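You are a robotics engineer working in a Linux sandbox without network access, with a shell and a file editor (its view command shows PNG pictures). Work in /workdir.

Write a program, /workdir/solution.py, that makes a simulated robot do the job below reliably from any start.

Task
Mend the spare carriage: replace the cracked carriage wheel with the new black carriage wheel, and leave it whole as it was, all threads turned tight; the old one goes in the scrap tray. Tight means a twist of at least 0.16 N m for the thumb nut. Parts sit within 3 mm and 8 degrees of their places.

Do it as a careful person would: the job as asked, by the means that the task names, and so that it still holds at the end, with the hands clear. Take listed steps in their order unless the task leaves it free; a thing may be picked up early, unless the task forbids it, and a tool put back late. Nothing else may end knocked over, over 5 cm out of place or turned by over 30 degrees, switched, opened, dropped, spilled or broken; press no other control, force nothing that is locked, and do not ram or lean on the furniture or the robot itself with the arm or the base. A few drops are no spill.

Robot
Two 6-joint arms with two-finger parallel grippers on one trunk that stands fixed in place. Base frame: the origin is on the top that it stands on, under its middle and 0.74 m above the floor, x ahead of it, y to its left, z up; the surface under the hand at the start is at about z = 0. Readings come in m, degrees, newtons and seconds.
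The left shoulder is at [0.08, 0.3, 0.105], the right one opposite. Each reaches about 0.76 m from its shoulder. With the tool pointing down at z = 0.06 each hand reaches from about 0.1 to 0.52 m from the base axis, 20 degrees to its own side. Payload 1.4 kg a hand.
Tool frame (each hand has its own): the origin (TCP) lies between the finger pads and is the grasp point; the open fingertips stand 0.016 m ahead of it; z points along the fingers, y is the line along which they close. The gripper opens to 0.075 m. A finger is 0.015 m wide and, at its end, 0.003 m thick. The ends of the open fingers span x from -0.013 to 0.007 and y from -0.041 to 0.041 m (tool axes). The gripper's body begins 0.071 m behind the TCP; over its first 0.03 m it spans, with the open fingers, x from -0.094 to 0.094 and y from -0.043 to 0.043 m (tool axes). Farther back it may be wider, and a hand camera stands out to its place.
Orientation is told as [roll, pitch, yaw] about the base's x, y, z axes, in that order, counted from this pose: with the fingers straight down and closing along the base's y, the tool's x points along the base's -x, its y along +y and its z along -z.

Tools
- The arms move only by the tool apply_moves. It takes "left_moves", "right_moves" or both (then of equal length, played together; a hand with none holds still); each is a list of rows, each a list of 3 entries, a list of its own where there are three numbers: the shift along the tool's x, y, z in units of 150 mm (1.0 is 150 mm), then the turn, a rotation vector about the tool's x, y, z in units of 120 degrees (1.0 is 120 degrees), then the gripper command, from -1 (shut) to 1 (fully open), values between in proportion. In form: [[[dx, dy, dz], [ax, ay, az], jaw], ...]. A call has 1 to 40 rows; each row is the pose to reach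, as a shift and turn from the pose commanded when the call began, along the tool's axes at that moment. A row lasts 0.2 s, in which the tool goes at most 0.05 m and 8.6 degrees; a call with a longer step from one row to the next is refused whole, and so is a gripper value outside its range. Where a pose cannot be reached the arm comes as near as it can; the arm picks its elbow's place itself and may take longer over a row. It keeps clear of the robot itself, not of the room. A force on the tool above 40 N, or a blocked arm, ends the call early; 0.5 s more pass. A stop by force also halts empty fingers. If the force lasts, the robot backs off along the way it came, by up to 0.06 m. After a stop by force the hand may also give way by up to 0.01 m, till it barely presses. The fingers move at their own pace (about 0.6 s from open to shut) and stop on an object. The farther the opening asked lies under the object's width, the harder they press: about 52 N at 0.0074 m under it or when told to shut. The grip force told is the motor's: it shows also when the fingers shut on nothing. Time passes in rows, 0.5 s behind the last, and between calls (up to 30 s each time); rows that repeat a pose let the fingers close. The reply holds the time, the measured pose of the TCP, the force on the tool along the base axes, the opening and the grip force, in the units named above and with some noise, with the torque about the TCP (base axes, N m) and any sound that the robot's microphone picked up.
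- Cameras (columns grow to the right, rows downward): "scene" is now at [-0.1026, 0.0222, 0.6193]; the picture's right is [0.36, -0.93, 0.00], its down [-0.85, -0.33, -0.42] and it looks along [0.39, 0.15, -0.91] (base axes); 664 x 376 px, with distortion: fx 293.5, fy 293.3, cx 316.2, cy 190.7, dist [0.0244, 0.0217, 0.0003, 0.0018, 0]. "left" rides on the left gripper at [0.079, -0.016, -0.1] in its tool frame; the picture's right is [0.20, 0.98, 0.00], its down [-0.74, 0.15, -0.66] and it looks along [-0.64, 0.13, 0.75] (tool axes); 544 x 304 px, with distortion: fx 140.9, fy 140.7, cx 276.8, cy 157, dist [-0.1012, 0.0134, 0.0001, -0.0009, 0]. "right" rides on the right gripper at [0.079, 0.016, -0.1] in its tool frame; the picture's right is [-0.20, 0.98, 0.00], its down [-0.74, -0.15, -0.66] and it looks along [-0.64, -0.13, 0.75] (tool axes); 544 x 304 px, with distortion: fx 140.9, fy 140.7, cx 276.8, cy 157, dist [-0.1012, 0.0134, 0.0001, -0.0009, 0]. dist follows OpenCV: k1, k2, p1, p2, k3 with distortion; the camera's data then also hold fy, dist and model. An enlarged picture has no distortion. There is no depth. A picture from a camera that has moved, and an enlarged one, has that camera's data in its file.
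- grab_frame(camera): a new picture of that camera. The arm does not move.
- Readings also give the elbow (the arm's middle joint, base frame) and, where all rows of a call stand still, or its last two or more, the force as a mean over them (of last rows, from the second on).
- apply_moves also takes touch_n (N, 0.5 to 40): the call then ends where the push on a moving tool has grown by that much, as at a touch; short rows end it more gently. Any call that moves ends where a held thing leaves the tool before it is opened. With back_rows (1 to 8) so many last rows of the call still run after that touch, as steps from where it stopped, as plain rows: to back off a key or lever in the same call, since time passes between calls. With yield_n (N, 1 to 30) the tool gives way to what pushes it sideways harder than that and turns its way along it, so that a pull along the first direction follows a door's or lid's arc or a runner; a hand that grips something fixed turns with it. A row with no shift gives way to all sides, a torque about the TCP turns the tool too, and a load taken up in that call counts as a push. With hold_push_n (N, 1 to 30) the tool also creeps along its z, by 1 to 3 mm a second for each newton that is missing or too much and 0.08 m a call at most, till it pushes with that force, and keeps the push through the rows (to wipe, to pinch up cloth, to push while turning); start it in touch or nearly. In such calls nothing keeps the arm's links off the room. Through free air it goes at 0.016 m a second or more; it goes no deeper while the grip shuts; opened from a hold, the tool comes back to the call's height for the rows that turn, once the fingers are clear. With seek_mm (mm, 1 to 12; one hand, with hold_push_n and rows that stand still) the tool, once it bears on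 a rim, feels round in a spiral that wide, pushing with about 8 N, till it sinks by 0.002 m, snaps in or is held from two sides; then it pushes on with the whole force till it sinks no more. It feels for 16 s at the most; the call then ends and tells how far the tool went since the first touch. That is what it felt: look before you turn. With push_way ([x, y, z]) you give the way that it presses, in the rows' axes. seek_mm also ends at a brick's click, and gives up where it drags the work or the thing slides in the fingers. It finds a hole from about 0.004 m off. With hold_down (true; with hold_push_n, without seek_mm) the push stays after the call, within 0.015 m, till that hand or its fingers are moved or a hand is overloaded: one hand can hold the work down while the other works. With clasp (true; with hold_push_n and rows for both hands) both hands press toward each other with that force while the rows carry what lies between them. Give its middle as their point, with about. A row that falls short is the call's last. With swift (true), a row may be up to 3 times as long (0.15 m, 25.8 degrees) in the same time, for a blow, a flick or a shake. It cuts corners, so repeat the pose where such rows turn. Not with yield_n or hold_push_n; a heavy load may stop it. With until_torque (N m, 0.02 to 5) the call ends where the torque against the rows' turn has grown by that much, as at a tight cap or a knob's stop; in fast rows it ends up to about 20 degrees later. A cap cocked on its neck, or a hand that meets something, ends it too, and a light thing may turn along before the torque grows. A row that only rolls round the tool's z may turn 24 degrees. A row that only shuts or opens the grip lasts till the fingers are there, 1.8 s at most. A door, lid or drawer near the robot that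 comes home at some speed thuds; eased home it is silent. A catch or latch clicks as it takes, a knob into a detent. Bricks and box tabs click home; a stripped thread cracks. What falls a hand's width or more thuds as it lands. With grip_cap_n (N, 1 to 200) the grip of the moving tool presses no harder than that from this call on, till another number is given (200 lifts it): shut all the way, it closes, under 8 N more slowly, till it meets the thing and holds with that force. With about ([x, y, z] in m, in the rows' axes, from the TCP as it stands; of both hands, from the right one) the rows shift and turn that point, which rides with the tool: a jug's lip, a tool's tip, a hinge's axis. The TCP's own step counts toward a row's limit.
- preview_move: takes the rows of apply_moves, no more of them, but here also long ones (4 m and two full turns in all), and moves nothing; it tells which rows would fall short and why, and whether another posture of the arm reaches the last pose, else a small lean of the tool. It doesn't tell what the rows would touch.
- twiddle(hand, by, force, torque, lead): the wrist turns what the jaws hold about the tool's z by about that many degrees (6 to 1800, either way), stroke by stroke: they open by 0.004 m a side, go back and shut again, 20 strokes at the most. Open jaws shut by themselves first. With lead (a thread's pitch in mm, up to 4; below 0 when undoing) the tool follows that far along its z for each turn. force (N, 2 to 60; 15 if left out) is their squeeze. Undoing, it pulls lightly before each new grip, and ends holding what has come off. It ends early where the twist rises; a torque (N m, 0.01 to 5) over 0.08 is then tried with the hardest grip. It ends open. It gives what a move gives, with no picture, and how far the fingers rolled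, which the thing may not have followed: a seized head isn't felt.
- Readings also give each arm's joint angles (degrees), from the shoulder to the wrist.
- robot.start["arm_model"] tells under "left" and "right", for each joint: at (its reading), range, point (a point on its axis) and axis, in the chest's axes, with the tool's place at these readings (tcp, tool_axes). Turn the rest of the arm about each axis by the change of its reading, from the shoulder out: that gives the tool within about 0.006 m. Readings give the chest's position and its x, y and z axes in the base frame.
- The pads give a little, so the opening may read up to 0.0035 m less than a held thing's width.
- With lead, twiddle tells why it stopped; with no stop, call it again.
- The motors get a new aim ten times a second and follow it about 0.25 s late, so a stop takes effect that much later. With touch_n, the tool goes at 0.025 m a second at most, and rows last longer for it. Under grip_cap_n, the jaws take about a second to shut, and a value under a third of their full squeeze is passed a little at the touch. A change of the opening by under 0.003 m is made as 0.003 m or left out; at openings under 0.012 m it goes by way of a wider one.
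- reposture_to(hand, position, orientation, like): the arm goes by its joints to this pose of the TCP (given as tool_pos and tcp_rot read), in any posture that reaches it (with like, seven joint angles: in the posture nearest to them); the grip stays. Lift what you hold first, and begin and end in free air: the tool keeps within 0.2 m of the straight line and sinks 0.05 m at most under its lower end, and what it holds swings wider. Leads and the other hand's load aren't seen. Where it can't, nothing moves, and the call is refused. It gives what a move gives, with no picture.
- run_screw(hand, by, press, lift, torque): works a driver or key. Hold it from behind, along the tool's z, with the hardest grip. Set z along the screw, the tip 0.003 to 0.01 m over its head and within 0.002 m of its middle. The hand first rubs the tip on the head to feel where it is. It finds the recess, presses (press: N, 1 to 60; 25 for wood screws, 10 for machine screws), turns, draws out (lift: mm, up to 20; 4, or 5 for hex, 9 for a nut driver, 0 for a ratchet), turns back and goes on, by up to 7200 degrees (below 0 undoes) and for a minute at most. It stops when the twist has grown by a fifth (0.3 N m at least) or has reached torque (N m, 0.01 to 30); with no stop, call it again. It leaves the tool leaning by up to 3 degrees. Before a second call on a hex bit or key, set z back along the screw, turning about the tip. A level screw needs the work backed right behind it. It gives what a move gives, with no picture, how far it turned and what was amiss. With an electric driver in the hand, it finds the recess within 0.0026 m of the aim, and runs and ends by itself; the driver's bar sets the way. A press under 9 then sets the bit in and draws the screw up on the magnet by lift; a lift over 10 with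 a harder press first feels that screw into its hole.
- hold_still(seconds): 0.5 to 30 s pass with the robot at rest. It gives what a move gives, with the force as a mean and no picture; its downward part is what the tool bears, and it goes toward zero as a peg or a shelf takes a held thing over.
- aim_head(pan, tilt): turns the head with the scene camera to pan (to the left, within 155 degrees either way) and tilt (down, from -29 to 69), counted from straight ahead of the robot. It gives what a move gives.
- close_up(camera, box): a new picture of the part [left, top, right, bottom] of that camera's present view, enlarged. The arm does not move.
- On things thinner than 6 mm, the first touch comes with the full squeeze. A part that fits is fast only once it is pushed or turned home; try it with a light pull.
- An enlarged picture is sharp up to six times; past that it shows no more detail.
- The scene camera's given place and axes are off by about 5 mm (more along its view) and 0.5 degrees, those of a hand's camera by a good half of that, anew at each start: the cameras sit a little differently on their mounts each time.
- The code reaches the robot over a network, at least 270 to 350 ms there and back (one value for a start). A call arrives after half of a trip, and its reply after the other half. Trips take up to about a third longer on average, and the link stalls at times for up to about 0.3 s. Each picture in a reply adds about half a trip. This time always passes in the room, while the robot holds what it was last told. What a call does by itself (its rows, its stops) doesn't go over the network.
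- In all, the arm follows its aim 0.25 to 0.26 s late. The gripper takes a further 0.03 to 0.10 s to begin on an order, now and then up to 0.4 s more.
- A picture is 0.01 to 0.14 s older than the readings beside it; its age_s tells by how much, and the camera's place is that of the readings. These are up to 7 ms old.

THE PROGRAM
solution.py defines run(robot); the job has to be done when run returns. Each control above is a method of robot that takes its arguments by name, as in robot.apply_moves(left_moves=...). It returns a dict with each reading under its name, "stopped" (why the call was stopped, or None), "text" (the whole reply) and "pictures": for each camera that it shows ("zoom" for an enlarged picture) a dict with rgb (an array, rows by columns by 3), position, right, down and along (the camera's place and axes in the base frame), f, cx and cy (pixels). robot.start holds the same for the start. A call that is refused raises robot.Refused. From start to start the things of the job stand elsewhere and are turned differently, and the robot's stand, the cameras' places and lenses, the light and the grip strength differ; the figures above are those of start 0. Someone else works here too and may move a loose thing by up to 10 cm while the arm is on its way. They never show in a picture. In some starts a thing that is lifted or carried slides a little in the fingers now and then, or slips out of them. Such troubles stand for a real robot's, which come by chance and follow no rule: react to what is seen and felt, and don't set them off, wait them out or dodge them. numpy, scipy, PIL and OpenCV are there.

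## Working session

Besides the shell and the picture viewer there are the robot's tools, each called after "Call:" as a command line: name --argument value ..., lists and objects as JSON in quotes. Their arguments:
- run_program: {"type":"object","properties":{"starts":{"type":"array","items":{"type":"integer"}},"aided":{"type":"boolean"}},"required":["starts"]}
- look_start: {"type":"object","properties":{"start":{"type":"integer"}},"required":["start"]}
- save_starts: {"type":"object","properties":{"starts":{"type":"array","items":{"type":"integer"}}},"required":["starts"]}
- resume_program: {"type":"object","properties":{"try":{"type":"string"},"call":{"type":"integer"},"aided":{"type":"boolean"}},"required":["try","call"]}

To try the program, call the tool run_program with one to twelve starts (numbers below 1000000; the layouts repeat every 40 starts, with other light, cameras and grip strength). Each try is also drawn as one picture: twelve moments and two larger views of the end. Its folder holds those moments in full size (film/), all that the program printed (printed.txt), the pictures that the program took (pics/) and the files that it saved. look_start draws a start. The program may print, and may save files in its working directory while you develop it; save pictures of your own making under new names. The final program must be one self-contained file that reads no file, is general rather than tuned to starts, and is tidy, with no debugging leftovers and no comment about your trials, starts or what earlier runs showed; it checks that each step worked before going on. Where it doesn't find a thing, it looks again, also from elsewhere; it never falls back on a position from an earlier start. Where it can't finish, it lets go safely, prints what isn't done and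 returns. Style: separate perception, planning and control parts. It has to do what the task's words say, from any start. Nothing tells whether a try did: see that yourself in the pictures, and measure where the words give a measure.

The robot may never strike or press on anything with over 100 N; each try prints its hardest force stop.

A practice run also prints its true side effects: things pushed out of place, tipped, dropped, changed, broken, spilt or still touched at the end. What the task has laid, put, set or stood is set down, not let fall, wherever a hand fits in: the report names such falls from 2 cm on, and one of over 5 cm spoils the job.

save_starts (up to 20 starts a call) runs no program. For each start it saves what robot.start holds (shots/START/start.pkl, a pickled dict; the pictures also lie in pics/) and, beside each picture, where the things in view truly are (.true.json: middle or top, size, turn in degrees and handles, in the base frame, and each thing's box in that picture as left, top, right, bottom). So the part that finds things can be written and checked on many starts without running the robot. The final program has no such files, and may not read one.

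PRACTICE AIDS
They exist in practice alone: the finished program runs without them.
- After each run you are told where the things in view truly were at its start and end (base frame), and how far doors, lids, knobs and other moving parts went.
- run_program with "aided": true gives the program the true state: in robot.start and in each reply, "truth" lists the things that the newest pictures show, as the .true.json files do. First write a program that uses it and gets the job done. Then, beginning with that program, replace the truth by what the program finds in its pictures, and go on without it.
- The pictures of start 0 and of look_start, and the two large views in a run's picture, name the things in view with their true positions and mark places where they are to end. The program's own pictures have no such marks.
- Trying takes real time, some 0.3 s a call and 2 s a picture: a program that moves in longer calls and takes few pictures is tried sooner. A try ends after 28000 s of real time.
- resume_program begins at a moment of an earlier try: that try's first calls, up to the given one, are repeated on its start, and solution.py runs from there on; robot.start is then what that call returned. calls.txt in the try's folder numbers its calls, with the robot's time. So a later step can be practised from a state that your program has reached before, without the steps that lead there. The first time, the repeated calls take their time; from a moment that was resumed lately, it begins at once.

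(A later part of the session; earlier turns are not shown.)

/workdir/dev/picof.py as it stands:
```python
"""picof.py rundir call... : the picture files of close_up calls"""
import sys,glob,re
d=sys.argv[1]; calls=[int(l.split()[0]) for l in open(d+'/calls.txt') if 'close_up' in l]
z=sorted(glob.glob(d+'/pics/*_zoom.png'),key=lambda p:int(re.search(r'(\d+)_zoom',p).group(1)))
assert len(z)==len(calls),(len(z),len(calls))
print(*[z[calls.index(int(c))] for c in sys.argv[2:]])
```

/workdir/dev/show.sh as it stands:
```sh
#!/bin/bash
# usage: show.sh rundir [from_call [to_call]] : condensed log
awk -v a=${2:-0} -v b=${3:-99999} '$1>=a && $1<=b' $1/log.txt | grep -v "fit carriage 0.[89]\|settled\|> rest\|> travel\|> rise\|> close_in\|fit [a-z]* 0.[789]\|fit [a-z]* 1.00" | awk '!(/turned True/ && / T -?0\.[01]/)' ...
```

Call:
run_program --starts '[108,112,215,216,217,226,229,233,234,235,238,239]'

```text
start 108: the program ran to its end; ended at 618 s after 298 calls; force stops 0; side effects: none; picture: runs/022_start108/film.png
truly, at the start (base frame, m): black carriage wheel middle [0.174, 0.288, 0.006], turned -167.0 degrees; wheel spacer middle [0.444, 0.238, 0.014], turned -135.0 degrees; wheel spacer middle [0.444, 0.238, 0.038], turned -135.0 degrees; black carriage wheel middle [0.444, 0.238, 0.026], turned -135.0 degrees; wheel spacer middle [0.371, 0.164, 0.014], turned -135.0 degrees; wheel spacer middle [0.371, 0.164, 0.038], turned -135.0 degrees; black carriage wheel middle [0.371, 0.164, 0.026], turned -135.0 degrees; top plate middle [0.38, 0.228, 0.058], turned -135.0 degrees; thumb nut middle [0.354, 0.255, 0.06], turned -135.0 degrees; thumb nut middle [0.444, 0.238, 0.06], turned -135.0 degrees; thumb nut middle [0.371, 0.164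, 0.06], turned -135.0 degrees; cracked carriage wheel middle [0.354, 0.255, 0.026], turned -135.0 degrees; scrap tray top [0.563, 0.335, 0.004], turned -134.0 degrees; carriage plate middle [0.382, 0.226, 0.032], turned -135.0 degrees; scrap tray middle [0.563, 0.335, 0.015], turned -134.0 degrees; duct tape middle [0.233, -0.361, 0.024], turned -115.0 degrees
truly, at the end (base frame, m): wheel spacer middle [0.354, 0.254, 0.014], turned -136.0 degrees; wheel spacer middle [0.266, 0.307, 0.006], turned -129.0 degrees; black carriage wheel middle [0.126, 0.317, 0.006], turned -166.0 degrees; wheel spacer middle [0.443, 0.237, 0.014], turned -135.0 degrees; wheel spacer middle [0.443, 0.237, 0.038], turned -135.0 degrees; black carriage wheel middle [0.443, 0.237, 0.026], turned -135.0 degrees; wheel spacer middle [0.37, 0.163, 0.038], turned -135.0 degrees; black carriage wheel middle [0.37, 0.163, 0.026], turned -135.0 degrees; top plate middle [0.264, 0.406, 0.014], turned -62.0 degrees; thumb nut middle [0.265, 0.11, 0.007], turned -133.0 degrees; thumb nut middle [0.185, 0.093, 0.007], turned 98.0 degrees; thumb nut middle [0.387, 0.424, 0.007], turned -45.0 degrees; cracked carriage wheel middle [0.558, 0.336, 0.01], turned -122.0 degrees; scrap tray top [0.563, 0.335, 0.004], turned -134.0 degrees; carriage plate middle [0.382, 0.225, 0.032], turned -135.0 degrees; duct tape middle [0.233, -0.361, 0.024], turned -115.0 degrees
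Trouble: the new wheel is not where it was
Trouble: no arm can bring the new wheel to the carriage
Trouble: no arm can bring the new wheel to the carriage
Trouble: no arm can bring the new wheel to the carriage
Trouble: no arm can bring the new wheel to the carriage
Not done: bring the new wheel to the carriage; bring the spacer to the carriage; bring the top plate to the carriage; bring the thumb nut to the carriage; bring the thumb nut to the carriage; bring the thumb nut to the carriage; turn a thumb nut tight; turn a thumb nut tight; turn a thumb nut tight

start 112: the program ran to its end; ended at 1335 s after 609 calls; force stops 0; side effects: none; picture: runs/022_start112/film.png
truly, at the start (base frame, m): black carriage wheel middle [0.131, 0.194, 0.006], turned 75.0 degrees; wheel spacer middle [0.444, 0.238, 0.014], turned -135.0 degrees; wheel spacer middle [0.444, 0.238, 0.038], turned -135.0 degrees; black carriage wheel middle [0.444, 0.238, 0.026], turned -135.0 degrees; wheel spacer middle [0.371, 0.164, 0.014], turned -135.0 degrees; wheel spacer middle [0.371, 0.164, 0.038], turned -135.0 degrees; black carriage wheel middle [0.371, 0.164, 0.026], turned -135.0 degrees; top plate middle [0.38, 0.228, 0.058], turned -135.0 degrees; thumb nut middle [0.354, 0.255, 0.06], turned -135.0 degrees; thumb nut middle [0.444, 0.238, 0.06], turned -135.0 degrees; thumb nut middle [0.371, 0.164, 0.06], turned -135.0 degrees; cracked carriage wheel middle [0.354, 0.255, 0.026], turned -135.0 degrees; scrap tray top [0.548, 0.41, 0.004], turned -105.0 degrees; carriage plate middle [0.382, 0.226, 0.032], turned -135.0 degrees; scrap tray middle [0.548, 0.41, 0.015], turned -105.0 degrees; duct tape middle [0.233, -0.361, 0.024], turned -115.0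 degrees
truly, at the end (base frame, m): wheel spacer middle [0.353, 0.255, 0.014], turned -136.0 degrees; black carriage wheel middle [0.353, 0.255, 0.026], turned 62.0 degrees; black carriage wheel middle [0.443, 0.237, 0.026], turned -136.0 degrees; black carriage wheel middle [0.369, 0.164, 0.026], turned -136.0 degrees; top plate middle [0.379, 0.228, 0.058], turned -135.0 degrees; thumb nut middle [0.353, 0.255, 0.06], turned -169.0 degrees; thumb nut middle [0.444, 0.237, 0.06], turned -14.0 degrees; thumb nut middle [0.369, 0.164, 0.06], turned -51.0 degrees; cracked carriage wheel middle [0.547, 0.411, 0.01], turned -112.0 degrees; scrap tray top [0.548, 0.41, 0.004], turned -105.0 degrees; duct tape middle [0.233, -0.361, 0.024], turned -115.0 degrees; carriage plate middle [0.381, 0.226, 0.032], turned -136.0 degrees; scrap tray middle [0.548, 0.41, 0.015], turned -105.0 degrees; leaflet middle [0.607, 0.109, 0.133], turned -142.0 degrees
Trouble: the thumb nut is not where it was
The carriage is mended.

start 215: the program ran to its end; ended at 1317 s after 571 calls; force stops 0; side effects: none; picture: runs/022_start215/film.png
truly, at the start (base frame, m): black carriage wheel middle [0.298, -0.296, 0.006], turned -150.0 degrees; black carriage wheel middle [0.346, -0.068, 0.026], turned -90.0 degrees; black carriage wheel middle [0.346, -0.172, 0.026], turned -90.0 degrees; top plate middle [0.308, -0.12, 0.058], turned -90.0 degrees; thumb nut middle [0.27, -0.12, 0.06], turned -90.0 degrees; thumb nut middle [0.346, -0.068, 0.06], turned -90.0 degrees; thumb nut middle [0.346, -0.172, 0.06], turned -90.0 degrees; cracked carriage wheel middle [0.27, -0.12, 0.026], turned -90.0 degrees; scrap tray top [0.299, 0.222, 0.004], turned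 -108.0 degrees; scrap tray middle [0.299, 0.222, 0.015], turned -108.0 degrees; carriage plate middle [0.31, -0.12, 0.032], turned -90.0 degrees; work gloves middle [0.604, 0.378, 0.013], turned -80.0 degrees; leaflet middle [0.579, -0.068, 0.133], turned -100.0 degrees; duct tape middle [0.62, -0.64, 0.024], turned -70.0 degrees
truly, at the end (base frame, m): wheel spacer middle [0.27, -0.119, 0.014], turned -89.0 degrees; black carriage wheel middle [0.27, -0.12, 0.026], turned -110.0 degrees; black carriage wheel middle [0.346, -0.069, 0.026], turned -91.0 degrees; wheel spacer middle [0.345, -0.173, 0.038], turned -91.0 degrees; black carriage wheel middle [0.345, -0.173, 0.026], turned -91.0 degrees; top plate middle [0.307, -0.121, 0.058], turned -91.0 degrees; thumb nut middle [0.27, -0.12, 0.06], turned -137.0 degrees; thumb nut middle [0.347, -0.069, 0.06], turned 75.0 degrees; thumb nut middle [0.345, -0.173, 0.06], turned 45.0 degrees; cracked carriage wheel middle [0.293, 0.203, 0.01], turned -62.0 degrees; scrap tray top [0.299, 0.222, 0.004], turned -108.0 degrees; scrap tray middle [0.299, 0.222, 0.015], turned -108.0 degrees; carriage plate middle [0.31, -0.12, 0.032], turned -91.0 degrees; leaflet middle [0.579, -0.068, 0.133], turned -100.0 degrees
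The carriage is mended.

start 216: the program ran to its end; ended at 1349 s after 585 calls; force stops 0; side effects: none; picture: runs/022_start216/film.png
truly, at the start (base frame, m): wheel spacer middle [0.318, 0.078, 0.014], turned -135.0 degrees; wheel spacer middle [0.318, 0.078, 0.038], turned -135.0 degrees; black carriage wheel middle [0.196, -0.034, 0.006], turned 154.0 degrees; wheel spacer middle [0.409, 0.061, 0.014], turned -135.0 degrees; wheel spacer middle [0.409, 0.061, 0.038], turned -135.0 degrees; black carriage wheel middle [0.409, 0.061, 0.026], turned -135.0 degrees; wheel spacer middle [0.335, -0.013, 0.014], turned -135.0 degrees; wheel spacer middle [0.335, -0.013, 0.038], turned -135.0 degrees; black carriage wheel middle [0.335, -0.013, 0.026], turned -135.0 degrees; top plate middle [0.345, 0.051, 0.058], turned -135.0 degrees; thumb nut middle [0.318, 0.078, 0.06], turned -135.0 degrees; thumb nut middle [0.409, 0.061, 0.06], turned -135.0 degrees; thumb nut middle [0.335, -0.013, 0.06], turned -135.0 degrees; cracked carriage wheel middle [0.318, 0.078, 0.026], turned -135.0 degrees; scrap tray top [0.423, 0.265, 0.004], turned -152.0 degrees; scrap tray middle [0.423, 0.265, 0.015], turned -152.0 degrees
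truly, at the end (base frame, m): wheel spacer middle [0.318, 0.078, 0.014], turned -136.0 degrees; wheel spacer middle [0.319, 0.079, 0.038], turned -136.0 degrees; black carriage wheel middle [0.319, 0.078, 0.026], turned 180.0 degrees; wheel spacer middle [0.409, 0.06, 0.014], turned -136.0 degrees; wheel spacer middle [0.408, 0.06, 0.038], turned -136.0 degrees; black carriage wheel middle [0.409, 0.06, 0.026], turned -136.0 degrees; wheel spacer middle [0.334, -0.012, 0.038], turned -136.0 degrees; black carriage wheel middle [0.334, -0.012, 0.026], turned -136.0 degrees; top plate middle [0.345, 0.052, 0.058], turned -136.0 degrees; thumb nut middle [0.319, 0.078, 0.06], turned -110.0 degrees; thumb nut middle [0.409, 0.06, 0.06], turned -12.0 degrees; thumb nut middle [0.334, -0.012, 0.06], turned -163.0 degrees; cracked carriage wheel middle [0.422, 0.264, 0.01], turned -69.0 degrees; scrap tray top [0.423, 0.265, 0.004], turned -152.0 degrees; scrap tray middle [0.423, 0.265, 0.015], turned -152.0 degrees; carriage plate middle [0.347, 0.05, 0.032], turned -136.0 degrees
The carriage is mended.

start 217: the program ran to its end; ended at 1405 s after 635 calls; force stops 0; side effects: none; picture: runs/022_start217/film.png
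truly, at the start (base frame, m): black carriage wheel middle [0.331, 0.407, 0.006], turned -127.0 degrees; wheel spacer middle [0.479, 0.273, 0.014], turned -135.0 degrees; black carriage wheel middle [0.479, 0.273, 0.026], turned -135.0 degrees; wheel spacer middle [0.406, 0.199, 0.014], turned -135.0 degrees; black carriage wheel middle [0.406, 0.199, 0.026], turned -135.0 degrees; top plate middle [0.416, 0.263, 0.058], turned -135.0 degrees; thumb nut middle [0.389, 0.29, 0.06], turned -135.0 degrees; thumb nut middle [0.479, 0.273, 0.06], turned -135.0 degrees; thumb nut middle [0.406, 0.199, 0.06], turned -135.0 degrees; cracked carriage wheel middle [0.389, 0.29, 0.026], turned -135.0 degrees; carriage plate middle [0.417, 0.262, 0.032], turned -135.0 degrees; duct tape middle [0.269, -0.325, 0.024], turned -115.0 degrees; scrap tray middle [0.59, 0.443, 0.015], turned -102.0 degrees; leaflet middle [0.669, 0.16, 0.133], turned -145.0 degrees
truly, at the end (base frame, m): wheel spacer middle [0.389, 0.29, 0.014], turned -136.0 degrees; wheel spacer middle [0.389, 0.29, 0.038], turned -134.0 degrees; black carriage wheel middle [0.389, 0.29, 0.026], turned -151.0 degrees; wheel spacer middle [0.479, 0.272, 0.014], turned -136.0 degrees; black carriage wheel middle [0.479, 0.272, 0.026], turned -136.0 degrees; wheel spacer middle [0.405, 0.2, 0.038], turned -136.0 degrees; black carriage wheel middle [0.405, 0.2, 0.026], turned -136.0 degrees; top plate middle [0.415, 0.263, 0.058], turned -136.0 degrees; thumb nut middle [0.389, 0.29, 0.06], turned -161.0 degrees; thumb nut middle [0.479, 0.272, 0.06], turned -15.0 degrees; thumb nut middle [0.405, 0.199, 0.06], turned -26.0 degrees; cracked carriage wheel middle [0.6, 0.445, 0.01], turned -118.0 degrees;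 scrap tray top [0.59, 0.443, 0.004], turned -102.0 degrees; duct tape middle [0.269, -0.325, 0.024], turned -115.0 degrees; carriage plate middle [0.417, 0.262, 0.032], turned -136.0 degrees
Trouble: stopped in row 8 (left hand): the held thing left the tool; the commanded pose is now the measured one
The carriage is mended.

start 226: the program ran to its end; ended at 1364 s after 591 calls; force stops 0; side effects: none; picture: runs/022_start226/film.png
truly, at the start (base frame, m): black carriage wheel middle [0.22, 0.119, 0.006], turned -143.0 degrees; wheel spacer middle [0.479, 0.273, 0.014], turned -135.0 degrees; black carriage wheel middle [0.479, 0.273, 0.026], turned -135.0 degrees; wheel spacer middle [0.406, 0.199, 0.014], turned -135.0 degrees; black carriage wheel middle [0.406, 0.199, 0.026], turned -135.0 degrees; top plate middle [0.416, 0.263, 0.058], turned -135.0 degrees; thumb nut middle [0.389, 0.29, 0.06], turned -135.0 degrees; thumb nut middle [0.479, 0.273, 0.06], turned -135.0 degrees; thumb nut middle [0.406, 0.199, 0.06], turned -135.0 degrees; cracked carriage wheel middle [0.389, 0.29, 0.026], turned -135.0 degrees; scrap tray top [0.522, 0.452, 0.004], turned -107.0 degrees; carriage plate middle [0.417, 0.262, 0.032], turned -135.0 degrees; duct tape middle [0.269, -0.325, 0.024], turned -115.0 degrees; scrap tray middle [0.522, 0.452, 0.015], turned -107.0 degrees; leaflet middle [0.557, 0.045, 0.133], turned -142.0 degrees
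truly, at the end (base frame, m): wheel spacer middle [0.389, 0.29, 0.014], turned -137.0 degrees; wheel spacer middle [0.389, 0.291, 0.038], turned -136.0 degrees; black carriage wheel middle [0.389, 0.29, 0.026], turned -97.0 degrees; wheel spacer middle [0.479, 0.272, 0.014], turned -137.0 degrees; black carriage wheel middle [0.479, 0.272, 0.026], turned -137.0 degrees; black carriage wheel middle [0.404, 0.2, 0.026], turned -136.0 degrees; top plate middle [0.415, 0.263, 0.058], turned -136.0 degrees; thumb nut middle [0.389, 0.29, 0.06], turned -162.0 degrees; thumb nut middle [0.479, 0.272, 0.06], turned -137.0 degrees; thumb nut middle [0.405, 0.199, 0.06], turned -71.0 degrees; cracked carriage wheel middle [0.525, 0.45, 0.01], turned -116.0 degrees; scrap tray top [0.523, 0.451, 0.004], turned -107.0 degrees; duct tape middle [0.269, -0.325, 0.024], turned -115.0 degrees; carriage plate middle [0.417, 0.262, 0.032], turned -136.0 degrees; leaflet middle [0.557, 0.045, 0.133], turned -142.0 degrees; scrap tray middle [0.523, 0.451, 0.015], turned -107.0 degrees
The carriage is mended.

start 229: the program ran to its end; ended at 1451 s after 652 calls; force stops 0; side effects: none; picture: runs/022_start229/film.png
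truly, at the start (base frame, m): black carriage wheel middle [0.235, 0.243, 0.006], turned 94.0 degrees; wheel spacer middle [0.55, 0.202, 0.014], turned -135.0 degrees; black carriage wheel middle [0.55, 0.202, 0.026], turned -135.0 degrees; wheel spacer middle [0.477, 0.129, 0.014], turned -135.0 degrees; wheel spacer middle [0.477, 0.129, 0.038], turned -135.0 degrees; black carriage wheel middle [0.477, 0.129, 0.026], turned -135.0 degrees; top plate middle [0.486, 0.192, 0.058], turned -135.0 degrees; thumb nut middle [0.46, 0.219, 0.06], turned -135.0 degrees; thumb nut middle [0.55, 0.202, 0.06], turned -135.0 degrees; thumb nut middle [0.477, 0.129, 0.06], turned -135.0 degrees; cracked carriage wheel middle [0.46, 0.219, 0.026], turned -135.0 degrees; duct tape middle [0.339, -0.396, 0.024], turned -115.0 degrees; carriage plate middle [0.488, 0.191, 0.032], turned -135.0 degrees; scrap tray middle [0.601, 0.436, 0.015], turned -128.0 degrees; leaflet middle [0.578, -0.041, 0.133], turned -149.0 degrees
truly, at the end (base frame, m): wheel spacer middle [0.46, 0.219, 0.014], turned -135.0 degrees; wheel spacer middle [0.46, 0.219, 0.038], turned -105.0 degrees; black carriage wheel middle [0.46, 0.219, 0.026], turned 114.0 degrees; black carriage wheel middle [0.551, 0.202, 0.026], turned -134.0 degrees; wheel spacer middle [0.477, 0.128, 0.038], turned -135.0 degrees; black carriage wheel middle [0.477, 0.128, 0.026], turned -135.0 degrees; top plate middle [0.487, 0.192, 0.058], turned -135.0 degrees; thumb nut middle [0.46, 0.218, 0.06], turned -170.0 degrees; thumb nut middle [0.551, 0.201, 0.06], turned -168.0 degrees; thumb nut middle [0.477, 0.128, 0.06], turned 67.0 degrees; cracked carriage wheel middle [0.602, 0.437, 0.01], turned -109.0 degrees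; scrap tray top [0.601, 0.436, 0.004], turned -128.0 degrees; duct tape middle [0.339, -0.396, 0.024], turned -115.0 degrees; carriage plate middle [0.488, 0.19, 0.032], turned -135.0 degrees
The carriage is mended.

start 233: the program ran to its end; ended at 1262 s after 565 calls; force stops 0; side effects: none; picture: runs/022_start233/film.png
truly, at the start (base frame, m): black carriage wheel middle [0.356, 0.015, 0.006], turned 19.0 degrees; wheel spacer middle [0.346, -0.068, 0.014], turned -90.0 degrees; black carriage wheel middle [0.346, -0.068, 0.026], turned -90.0 degrees; black carriage wheel middle [0.346, -0.172, 0.026], turned -90.0 degrees; top plate middle [0.308, -0.12, 0.058], turned -90.0 degrees; thumb nut middle [0.27, -0.12, 0.06], turned -90.0 degrees; thumb nut middle [0.346, -0.068, 0.06], turned -90.0 degrees; thumb nut middle [0.346, -0.172, 0.06], turned -90.0 degrees; cracked carriage wheel middle [0.27, -0.12, 0.026], turned -90.0 degrees; scrap tray top [0.317, 0.197, 0.004], turned -68.0 degrees; scrap tray middle [0.317, 0.197, 0.015], turned -68.0 degrees; carriage plate middle [0.31, -0.12, 0.032], turned -90.0 degrees; leaflet middle [0.554, -0.12, 0.133], turned -90.0 degrees; work gloves middle [0.604, 0.378, 0.013], turned -80.0 degrees; duct tape middle [0.62, -0.64, 0.024], turned -70.0 degrees
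truly, at the end (base frame, m): wheel spacer middle [0.269, -0.121, 0.014], turned -90.0 degrees; black carriage wheel middle [0.269, -0.121, 0.026], turned -33.0 degrees; wheel spacer middle [0.345, -0.069, 0.014], turned -90.0 degrees; black carriage wheel middle [0.345, -0.069, 0.026], turned -90.0 degrees; wheel spacer middle [0.345, -0.173, 0.038], turned -90.0 degrees; black carriage wheel middle [0.345, -0.173, 0.026], turned -90.0 degrees; top plate middle [0.307, -0.121, 0.058], turned -90.0 degrees; thumb nut middle [0.269, -0.12, 0.06], turned -59.0 degrees; thumb nut middle [0.346, -0.069, 0.06], turned -29.0 degrees; thumb nut middle [0.345, -0.173, 0.06], turned -29.0 degrees; cracked carriage wheel middle [0.321, 0.2, 0.01], turned -68.0 degrees; scrap tray top [0.317, 0.197, 0.004], turned -68.0 degrees; scrap tray middle [0.317, 0.197, 0.015], turned -68.0 degrees; carriage plate middle [0.309, -0.121, 0.032], turned -90.0 degrees; leaflet middle [0.554, -0.12, 0.133], turned -90.0 degrees
The carriage is mended.

start 234: the program ran to its end; ended at 1436 s after 642 calls; force stops 0; side effects: none; picture: runs/022_start234/film.png
truly, at the start (base frame, m): wheel spacer middle [0.354, 0.113, 0.014], turned -135.0 degrees; wheel spacer middle [0.354, 0.113, 0.038], turned -135.0 degrees; black carriage wheel middle [0.327, -0.108, 0.006], turned 85.0 degrees; wheel spacer middle [0.444, 0.096, 0.014], turned -135.0 degrees; wheel spacer middle [0.444, 0.096, 0.038], turned -135.0 degrees; black carriage wheel middle [0.444, 0.096, 0.026], turned -135.0 degrees; wheel spacer middle [0.371, 0.023, 0.014], turned -135.0 degrees; wheel spacer middle [0.371, 0.023, 0.038], turned -135.0 degrees; black carriage wheel middle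 [0.371, 0.023, 0.026], turned -135.0 degrees; top plate middle [0.38, 0.086, 0.058], turned -135.0 degrees; thumb nut middle [0.354, 0.113, 0.06], turned -135.0 degrees; thumb nut middle [0.444, 0.096, 0.06], turned -135.0 degrees; thumb nut middle [0.371, 0.023, 0.06], turned -135.0 degrees; cracked carriage wheel middle [0.354, 0.113, 0.026], turned -135.0 degrees; scrap tray top [0.571, 0.2, 0.004], turned -145.0 degrees; scrap tray middle [0.571, 0.2, 0.015], turned -145.0 degrees
truly, at the end (base frame, m): wheel spacer middle [0.354, 0.113, 0.014], turned -135.0 degrees; wheel spacer middle [0.354, 0.114, 0.038], turned -99.0 degrees; black carriage wheel middle [0.354, 0.114, 0.026], turned 94.0 degrees; wheel spacer middle [0.444, 0.095, 0.038], turned -137.0 degrees; black carriage wheel middle [0.444, 0.095, 0.026], turned -137.0 degrees; wheel spacer middle [0.369, 0.023, 0.014], turned -136.0 degrees; wheel spacer middle [0.369, 0.023, 0.038], turned -136.0 degrees; black carriage wheel middle [0.369, 0.023, 0.026], turned -136.0 degrees; top plate middle [0.38, 0.086, 0.058], turned -136.0 degrees; thumb nut middle [0.354, 0.113, 0.06], turned 152.0 degrees; thumb nut middle [0.444, 0.095, 0.06], turned -19.0 degrees; thumb nut middle [0.37, 0.023, 0.06], turned -73.0 degrees; cracked carriage wheel middle [0.567, 0.2, 0.01], turned -113.0 degrees; scrap tray top [0.571, 0.2, 0.004], turned -145.0 degrees; leaflet middle [0.545, -0.138, 0.133], turned -127.0 degrees; duct tape middle [0.233, -0.502, 0.024], turned -115.0 degrees
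Trouble: the spacer is not where it was
Trouble: stopped in row 7 (left hand): the held thing left the tool; the commanded pose is now the measured one
The carriage is mended.

start 235: the program ran to its end; ended at 1441 s after 645 calls; force stops 0; side effects: none; picture: runs/022_start235/film.png
truly, at the start (base frame, m): wheel spacer middle [0.32, -0.07, 0.014], turned -90.0 degrees; wheel spacer middle [0.32, -0.07, 0.038], turned -90.0 degrees; black carriage wheel middle [0.203, -0.158, 0.006], turned -172.0 degrees; wheel spacer middle [0.396, -0.018, 0.014], turned -90.0 degrees; wheel spacer middle [0.396, -0.018, 0.038], turned -90.0 degrees; black carriage wheel middle [0.396, -0.018, 0.026], turned -90.0 degrees; wheel spacer middle [0.396, -0.122, 0.014], turned -90.0 degrees; black carriage wheel middle [0.396, -0.122, 0.026], turned -90.0 degrees; top plate middle [0.358, -0.07, 0.058], turned -90.0 degrees; thumb nut middle [0.32, -0.07, 0.06], turned -90.0 degrees; thumb nut middle [0.396, -0.018, 0.06], turned -90.0 degrees; thumb nut middle [0.396, -0.122, 0.06], turned -90.0 degrees; cracked carriage wheel middle [0.32, -0.07, 0.026], turned -90.0 degrees; scrap tray top [0.381, 0.243, 0.004], turned -121.0 degrees; scrap tray middle [0.381, 0.243, 0.015], turned -121.0 degrees; carriage plate middle [0.36, -0.07, 0.032], turned -90.0 degrees
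truly, at the end (base frame, m): black carriage wheel middle [0.32, -0.07, 0.026], turned -176.0 degrees; wheel spacer middle [0.396, -0.019, 0.014], turned -91.0 degrees; wheel spacer middle [0.396, -0.019, 0.038], turned -91.0 degrees; black carriage wheel middle [0.396, -0.019, 0.026], turned -91.0 degrees; wheel spacer middle [0.395, -0.123, 0.014], turned -91.0 degrees; black carriage wheel middle [0.395, -0.123, 0.026], turned -91.0 degrees; top plate middle [0.357, -0.071, 0.058], turned -91.0 degrees; thumb nut middle [0.32, -0.07, 0.06], turned -12.0 degrees; thumb nut middle [0.397, -0.019, 0.06], turned -166.0 degrees; thumb nut middle [0.395, -0.123, 0.06], turned -71.0 degrees; cracked carriage wheel middle [0.381, 0.242, 0.01], turned -47.0 degrees; scrap tray top [0.381, 0.243, 0.004], turned -121.0 degrees; scrap tray middle [0.381, 0.243, 0.015], turned -121.0 degrees; carriage plate middle [0.36, -0.07, 0.032], turned -91.0 degrees
Trouble: stopped in row 9 (right hand): the held thing left the tool; the commanded pose is now the measured one
Trouble: stopped in row 6 (right hand): the held thing left the tool; the commanded pose is now the measured one
The carriage is mended.

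start 238: the program ran to its end; ended at 1392 s after 625 calls; force stops 0; side effects: none; picture: runs/022_start238/film.png
truly, at the start (base frame, m): black carriage wheel middle [0.339, 0.122, 0.006], turned 117.0 degrees; wheel spacer middle [0.515, 0.238, 0.014], turned -135.0 degrees; black carriage wheel middle [0.515, 0.238, 0.026], turned -135.0 degrees; wheel spacer middle [0.441, 0.164, 0.014], turned -135.0 degrees; wheel spacer middle [0.441, 0.164, 0.038], turned -135.0 degrees; black carriage wheel middle [0.441, 0.164, 0.026], turned -135.0 degrees; top plate middle [0.451, 0.228, 0.058], turned -135.0 degrees; thumb nut middle [0.424, 0.255, 0.06], turned -135.0 degrees; thumb nut middle [0.515, 0.238, 0.06], turned -135.0 degrees; thumb nut middle [0.441, 0.164, 0.06], turned -135.0 degrees; cracked carriage wheel middle [0.424, 0.255, 0.026], turned -135.0 degrees; scrap tray top [0.592, 0.393, 0.004], turned -107.0 degrees; carriage plate middle [0.453, 0.226, 0.032], turned -135.0 degrees; duct tape middle [0.304, -0.361, 0.024], turned -115.0 degrees; scrap tray middle [0.592, 0.393, 0.015], turned -107.0 degrees; leaflet middle [0.643, 0.081, 0.133], turned -141.0 degrees
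truly, at the end (base frame, m): wheel spacer middle [0.425, 0.255, 0.014], turned -136.0 degrees; wheel spacer middle [0.425, 0.255, 0.038], turned -134.0 degrees; black carriage wheel middle [0.425, 0.255, 0.026], turned 156.0 degrees; black carriage wheel middle [0.514, 0.236, 0.026], turned -135.0 degrees; wheel spacer middle [0.44, 0.164, 0.014], turned -136.0 degrees; wheel spacer middle [0.44, 0.164, 0.038], turned -136.0 degrees; black carriage wheel middle [0.44, 0.164, 0.026], turned -136.0 degrees; top plate middle [0.451, 0.227, 0.058], turned -136.0 degrees; thumb nut middle [0.425, 0.255, 0.06], turned -129.0 degrees; thumb nut middle [0.515, 0.237, 0.06], turned -107.0 degrees; thumb nut middle [0.44, 0.164, 0.06], turned 120.0 degrees; cracked carriage wheel middle [0.596, 0.391, 0.01], turned -117.0 degrees; scrap tray top [0.593, 0.393, 0.004], turned -107.0 degrees; duct tape middle [0.304, -0.361, 0.024], turned -115.0 degrees; carriage plate middle [0.452, 0.226, 0.032], turned -136.0 degrees
The carriage is mended.

start 239: the program ran to its end; ended at 1299 s after 588 calls; force stops 0; side effects: none; picture: runs/022_start239/film.png
truly, at the start (base frame, m): black carriage wheel middle [0.245, -0.023, 0.006], turned 124.0 degrees; black carriage wheel middle [0.409, 0.202, 0.026], turned -135.0 degrees; black carriage wheel middle [0.335, 0.129, 0.026], turned -135.0 degrees; top plate middle [0.345, 0.192, 0.058], turned -135.0 degrees; thumb nut middle [0.318, 0.219, 0.06], turned -135.0 degrees; thumb nut middle [0.409, 0.202, 0.06], turned -135.0 degrees; thumb nut middle [0.335, 0.129, 0.06], turned -135.0 degrees; cracked carriage wheel middle [0.318, 0.219, 0.026], turned -135.0 degrees; carriage plate middle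 [0.346, 0.191, 0.032], turned -135.0 degrees; scrap tray middle [0.507, 0.397, 0.015], turned -151.0 degrees; duct tape middle [0.198, -0.396, 0.024], turned -115.0 degrees; leaflet middle [0.566, 0.021, 0.133], turned -139.0 degrees
truly, at the end (base frame, m): wheel spacer middle [0.318, 0.22, 0.014], turned -135.0 degrees; black carriage wheel middle [0.319, 0.22, 0.026], turned -165.0 degrees; black carriage wheel middle [0.408, 0.201, 0.026], turned -136.0 degrees; black carriage wheel middle [0.334, 0.129, 0.026], turned -136.0 degrees; top plate middle [0.344, 0.192, 0.058], turned -136.0 degrees; thumb nut middle [0.319, 0.22, 0.06], turned -179.0 degrees; thumb nut middle [0.409, 0.201, 0.06], turned -12.0 degrees; thumb nut middle [0.334, 0.129, 0.06], turned -14.0 degrees; cracked carriage wheel middle [0.507, 0.398, 0.01], turned -100.0 degrees; scrap tray top [0.507, 0.397, 0.004], turned -151.0 degrees; carriage plate middle [0.347, 0.191, 0.032], turned -136.0 degrees; duct tape middle [0.198, -0.396, 0.024], turned -115.0 degrees; scrap tray middle [0.507, 0.397, 0.015], turned -151.0 degrees
The carriage is mended.
```

View /workdir/runs/022_start108/film.png

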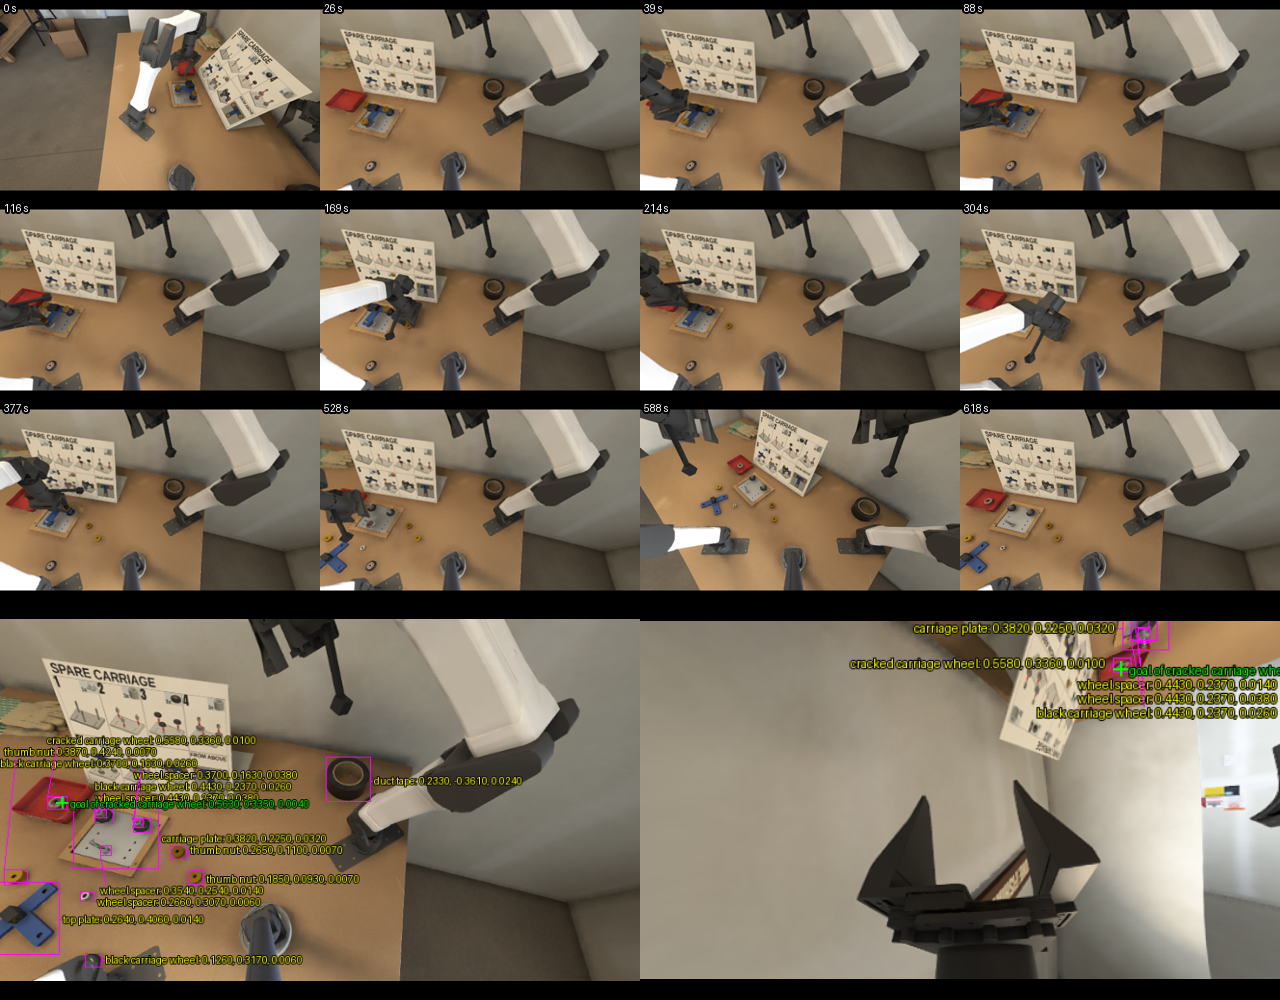

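```bash
cd /workdir; dev/show.sh runs/022_start108 0 30 | cut -c1-200 | head -40; echo ...; dev/show.sh runs/022_start108 262 300 | cut -c1-200
```

```text
 0 0.0 > survey 
 3 1.6 examine carriage [366. 231. 0.] 0.96 369 [387.9 229.0 0.0 h-45 t0.0]
 4 1.6 examine scrap tray [552. 297. 0.] 0.15 5 [552.3 314.6 0.0 h32 t0.0]
 5 1.6 examine new wheel [ 243. -321. 0.] 0.09 8 [256.3 -331.9 0.0 h0 t0.0]
 6 1.6 examine new wheel [174. 285. 0.] 1.00 92 [175.9 291.0 0.0 h-0 t0.0]
 9 7.0 examine scrap tray [552. 291. 0.] 0.12 2 [614.3 324.6 0.0 h0 t0.0]
 12 10.3 examine scrap tray [549. 300. 0.] 0.42 16 [548.6 319.7 0.0 h46 t0.0]
 23 27.5 examine scrap tray [573. 351. 0.] 0.81 81 [574.1 341.4 0.0 h46 t0.0]
 27 32.9 carriage [387.9 229.0 0.0 h-45 t0.0] cracked [-40. 0.] tray [574.1 341.4 0.0 h46 t0.0] wheel [175.9 291.0 0.0 h-0 t0.0]
 27 32.9 > remove thumb nut(carriage 0.0)
 27 32.9 > unscrew left thumb nut(carriage 0.0) S0/-98..82
...
 263 571.1 fit newwheel 0.00 0 d [0. 0. 0.] [0. 0. 0.] sd [15. 15. 4.] [1.5 1.5 0. ]
 263 571.1 !! TROUBLE the new wheel is not where it was
 263 571.1 > recover left
 263 571.1 > recover right
 263 571.1 > install new wheel(lost 0.0)
 263 571.1 > look_for left new wheel(lost 0.0) 0.06 [178.2 290.8 112.0 h176 t10.0]
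 266 578.4 fit newwheelX 0.02 2 q0.00 d [ 0.8 -0.8 0. ] [0.1 0.1 0. ] sd [1.2 1.4 4. ] [ 9.9 9.9 20. ]
 267 578.4 fit newwheelX 0.02 2 q0.00 d [ 0.6 0.6 -0. ] [-0. 0.1 0.2] sd [2. 1.9 4. ] [ 9.9 9.9 19.9]
 268 578.4 fit newwheelX 0.06 5 q0.00 d [-0.1 -0.3 0.2] [-0.2 -1.2 4.5] sd [2.7 2.8 3.9] [8.6 5.4 8.8]
 269 578.4 fit newwheelX 0.11 4 q0.00 d [-3.2 -1.8 -0. ] [ 0.6 0.2 14.7] sd [3.3 3.3 3.9] [9.5 9.4 7.6]
 269 578.4 seek new wheel [175.9 291. 0. ] 0.06 -> None TRUTH []
 269 578.4 looked new wheel(lost 0.0) [175.9 291.0 0.0 h-0 t0.0]
 273 588.0 examine new wheel [ 228. -324. 0.] 0.09 8 [234.2 -326.5 0.0 h0 t0.0]
 274 588.0 examine new wheel [ 0. -426. 0.] 0.00 0 [-0.0 -426.0 0.0 h0 t0.0]
 275 588.0 examine new wheel [495. 291. 0.] 0.06 4 [494.9 292.9 0.0 h-0 t0.0]
 276 588.0 examine new wheel [351. -87. 0.] 0.11 10 [333.9 -80.3 0.0 h-0 t0.0]
 277 588.0 examine new wheel [ 201. -420. 0.] 0.04 4 [209.9 -429.4 0.0 h-0 t0.0]
 280 592.7 examine new wheel [ 234. -324. 0.] 0.07 6 [221.8 -333.0 0.0 h0 t0.0]
 281 592.7 examine new wheel [ 498. -264. 0.] 0.03 3 [498.7 -263.3 0.0 h0 t0.0]
 282 592.7 examine new wheel [ 207. -411. 0.] 0.02 2 [204.3 -410.6 0.0 h0 t0.0]
 283 592.7 examine new wheel [ 438. -330. 0.] 0.03 3 [435.5 -326.3 0.0 h0 t0.0]
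 284 592.7 examine new wheel [351. -84. 0.] 0.10 9 [348.5 -87.9 0.0 h-0 t0.0]
 287 597.8 examine new wheel [ 228. -318. 0.] 0.10 9 [250.5 -327.5 0.0 h-0 t0.0]
 288 597.8 examine new wheel [492. 294. 0.] 0.05 4 [493.0 293.4 0.0 h-0 t0.0]
 289 597.8 examine new wheel [ 0. -432. 0.] 0.00 0 [0.0 -432.0 0.0 h-0 t0.0]
 290 597.8 examine new wheel [ 471. -168. 0.] 0.06 5 [494.5 -161.2 0.0 h0 t0.0]
 291 597.8 examine new wheel [345. -81. 0.] 0.12 11 [328.6 -76.1 0.0 h0 t0.0]
 291 597.8 > look_for left new wheel(lost 0.0) 0.1 [177.7 292.5 112.0 h-139 t10.0]
 294 605.1 fit newwheelX 0.84 77 q0.75 d [0.2 0.4 0.4] [ 0.9 0.1 -0.6] sd [0.3 1.1 1.9] [ 0.8 0.9 17.8]
 295 605.1 fit newwheelX 0.85 78 q0.76 d [-0.4 0.3 -0.5] [-4.1 2.7 7.2] sd [1.4 3.7 2.7] [3.1 2.2 6.9]
 296 605.1 fit newwheelX 0.54 50 q0.54 d [-1.8 0.2 -1.2] [-2.3 6. -1.9] sd [1.5 2.1 3.6] [1. 3.8 2.5]
 297 605.1 fit newwheelX 0.27 12 q0.27 d [-0.6 1.7 1. ] [ 2.3 -1.8 -0. ] sd [2.8 1.8 2.9] [4.8 8.2 1. ]
 297 605.1 seek new wheel [175.9 291. 0. ] 0.1 -> (array([130.6, 318.4, 8.9]), [0.0, 0.01, 1.0]) TRUTH []
 297 605.1 looked new wheel(table 0.0) [130.6 318.4 0.0 h-152 t0.0]
 297 605.1 !! TROUBLE no arm can bring the new wheel to the carriage
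 297 605.1 > recover left
 297 605.1 > recover right
 297 605.1 > install new wheel(table 0.0)
 297 605.1 !! TROUBLE no arm can bring the new wheel to the carriage
 297 605.1 > recover left
 297 605.1 > recover right
 297 605.1 > install new wheel(table 0.0)
 297 605.1 !! TROUBLE no arm can bring the new wheel to the carriage
 297 605.1 > recover left
 297 605.1 > recover right
 297 605.1 > install new wheel(table 0.0)
 297 605.1 !! TROUBLE no arm can bring the new wheel to the carriage
 297 605.1 > recover left
 298 617.4 > recover right
 298 617.4 END cpu 25.381
```

```bash
cd /workdir && dev/show.sh runs/022_start108 255 263 | cut -c1-200; ls runs/022_start108/f029*; python3 dev/mont.py 2 1.3 runs/022_start108/f0294_newwheelX.jpg $(python3 dev/picof.py runs/022_start108 293 263 265); cat src/e_kin.py
```

```text
 258 559.4 released [566.3 340.1 4.4 h4 t0.1] tool [559.6 339.5 22.1 h-176 t19.0] F [2.5, 0.3, 0.6] T 0.01 o 54.4
 260 561.1 > install new wheel(table 0.0)
 260 561.1 > take left new wheel(table 0.0) T(cost 5.7 lean -30 end [358.7 255.9 20.0 h52 t0.0])
 263 571.1 fit newwheel 0.00 0 d [0. 0. 0.] [0. 0. 0.] sd [15. 15. 4.] [1.5 1.5 0. ]
 263 571.1 !! TROUBLE the new wheel is not where it was
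 263 571.1 > recover left
 263 571.1 > recover right
 263 571.1 > install new wheel(lost 0.0)
 263 571.1 > look_for left new wheel(lost 0.0) 0.06 [178.2 290.8 112.0 h176 t10.0]
runs/022_start108/f0290_scene.jpg
runs/022_start108/f0291_scene.jpg
runs/022_start108/f0294_newwheelX.jpg
runs/022_start108/f0295_newwheelX.jpg
runs/022_start108/f0296_newwheelX.jpg
runs/022_start108/f0297_newwheelX.jpg


# ======================================================================
# Planning: the arm's chain
# ======================================================================

class Chain:
    """Kinematics of one arm over its six moving joints, in the base frame; takes stacks of postures too."""

    ELBOW, LEAST_BEND = 2, 20.0

    def __init__(self, start, side):
        model = start["arm_model"][side]
        chest = frame(np.array(start["chest axes"], float).T, start["chest position"])
        self.moving = [i for i, (low, high) in enumerate(model["range"]) if high > low]
        self.rest = np.array(model["at"], float)[self.moving]
        self.low, self.high = np.array(model["range"], float)[self.moving].T
        self.points = moved(chest, model["point"])[self.moving]
        self.axes = unit(np.array(model["axis"])[self.moving] @ chest[:3, :3].T)
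        axes = Rotation.from_matrix(np.array(model["tool_axes"]).T).as_matrix()
        self.tool = chest @ frame(axes, model["tcp"])
        self.foot = self.points[0, :2]
        upper, lower = unit(np.diff(self.points[self.ELBOW - 1:self.ELBOW + 2], axis=0))
        self.straight = self.rest[self.ELBOW] - np.degrees(np.arccos(upper @ lower))
        self.low[self.ELBOW] = self.straight + self.LEAST_BEND

    def stretch(self, joints):
        """How near the arm is to its full stretch: 0 with the elbow well bent, 1 at the least bend allowed."""
        return np.maximum(0.0, 1.0 - (joints[..., self.ELBOW] - self.low[self.ELBOW]) / 35.0)

    def links(self, joints):
        """How each link has moved from the model's posture, and where its joint is."""
        turns = rotations(self.axes * np.radians(joints - self.rest)[..., None])
        links = np.zeros(turns.shape[:-2] + (4, 4))
        links[..., :3, :3], links[..., 3, 3] = turns, 1.0
        links[..., :3, 3] = self.points - (turns @ self.points[..., None])[..., 0]
        for k in range(1, len(self.axes)):
            links[..., k, :, :] = links[..., k - 1, :, :] @ links[..., k, :, :]
        return links, (links[..., :3, :3] @ self.points[..., None])[..., 0] + links[..., :3, 3]

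    def pose(self, joints):
        return self.links(joints)[0][..., -1, :, :] @ self.tool

    def pose_and_slopes(self, joints):
        """The tool's pose, and its shift (m) and turn (radians) for a degree of each joint."""
        links, points = self.links(joints)
        pose = links[..., -1, :, :] @ self.tool
        axes = (links[..., :3, :3] @ self.axes[..., None])[..., 0]
        slopes = np.concatenate([np.cross(axes, pose[..., None, :3, 3] - points), axes], -1)
        return pose, np.radians(np.swapaxes(slopes, -1, -2))

    def seed(self, target):
        """The model's posture, swung round toward a target."""
        joints = np.zeros(target.shape[:-2] + (1,)) + self.rest
        way = bearing(target[..., :2, 3] - self.foot) - bearing(self.tool[:2, 3] - self.foot)
        joints[..., 0] += wrapped(way) * np.sign(self.axes[0, 2])
        return joints

    def joints_for(self, target, seed=None, lever=0.1, margin=0.0):
        """The joints nearest to a pose, and how far that falls short (turns weighed by 'lever')."""
        low, high, scale = self.low + margin, self.high - margin, np.r_[1, 1, 1, lever, lever, lever]
        joints = np.clip(self.seed(target) if seed is None else np.zeros(target.shape[:-2] + (1,)) + seed, low, high)

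        def step_for(slopes, miss):
            across = np.swapaxes(slopes, -1, -2)
            return np.linalg.solve(across @ slopes + 1e-9 * np.eye(6), across @ miss[..., None])[..., 0]

        for _ in range(25):
            pose, slopes = self.pose_and_slopes(joints)
            miss, slopes = pose_error(target, pose) * scale, slopes * scale[:, None]
            step = step_for(slopes, miss)
            stuck = ((joints <= low) & (step < 0)) | ((joints >= high) & (step > 0))
            if stuck.any():
                step = step_for(slopes * ~stuck[..., None, :], miss)
            size = np.abs(step).max(-1, keepdims=True)
            if size.max() < 2e-3:
                break
            joints = np.clip(joints + step / np.maximum(1.0, size / 25.0), low, high)
        return joints, np.linalg.norm(miss, axis=-1)

    def aloft(self, swing):
        """A raised, drawn-in posture that leaves the table in view, swung round to a heading."""
        return self.joints_for(upright((*self.foot, 0.35), swing) @ shift(0.26) @ spin("y", -50) @ frame(FINGERS_DOWN))[0]

    def bones(self, joints):
        """The ends of the arm's links, from the table to the back of the hand."""
        links, points = self.links(joints)
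        back = (links[..., -1, :, :] @ self.tool @ shift(*BACK_OF_HAND))[..., None, :3, 3]
        return np.concatenate([points, back], -2)

    def body(self, joints):
        """A rough model of the whole arm."""
        ball = unit([p for p in itertools.product((-1, 0, 1), repeat=3) if any(p)])
        bones = self.bones(joints)
        balls = bones[:, None] + LINK_RADIUS * ball
        links = [Piece(np.vstack(ends)) for ends in zip(balls, balls[1:])] + [Piece(bones[2] + ELBOW_RADIUS * ball)]
        return model_of(*links) + placed(model_of(*HAND_BODY), self.pose(joints))
```

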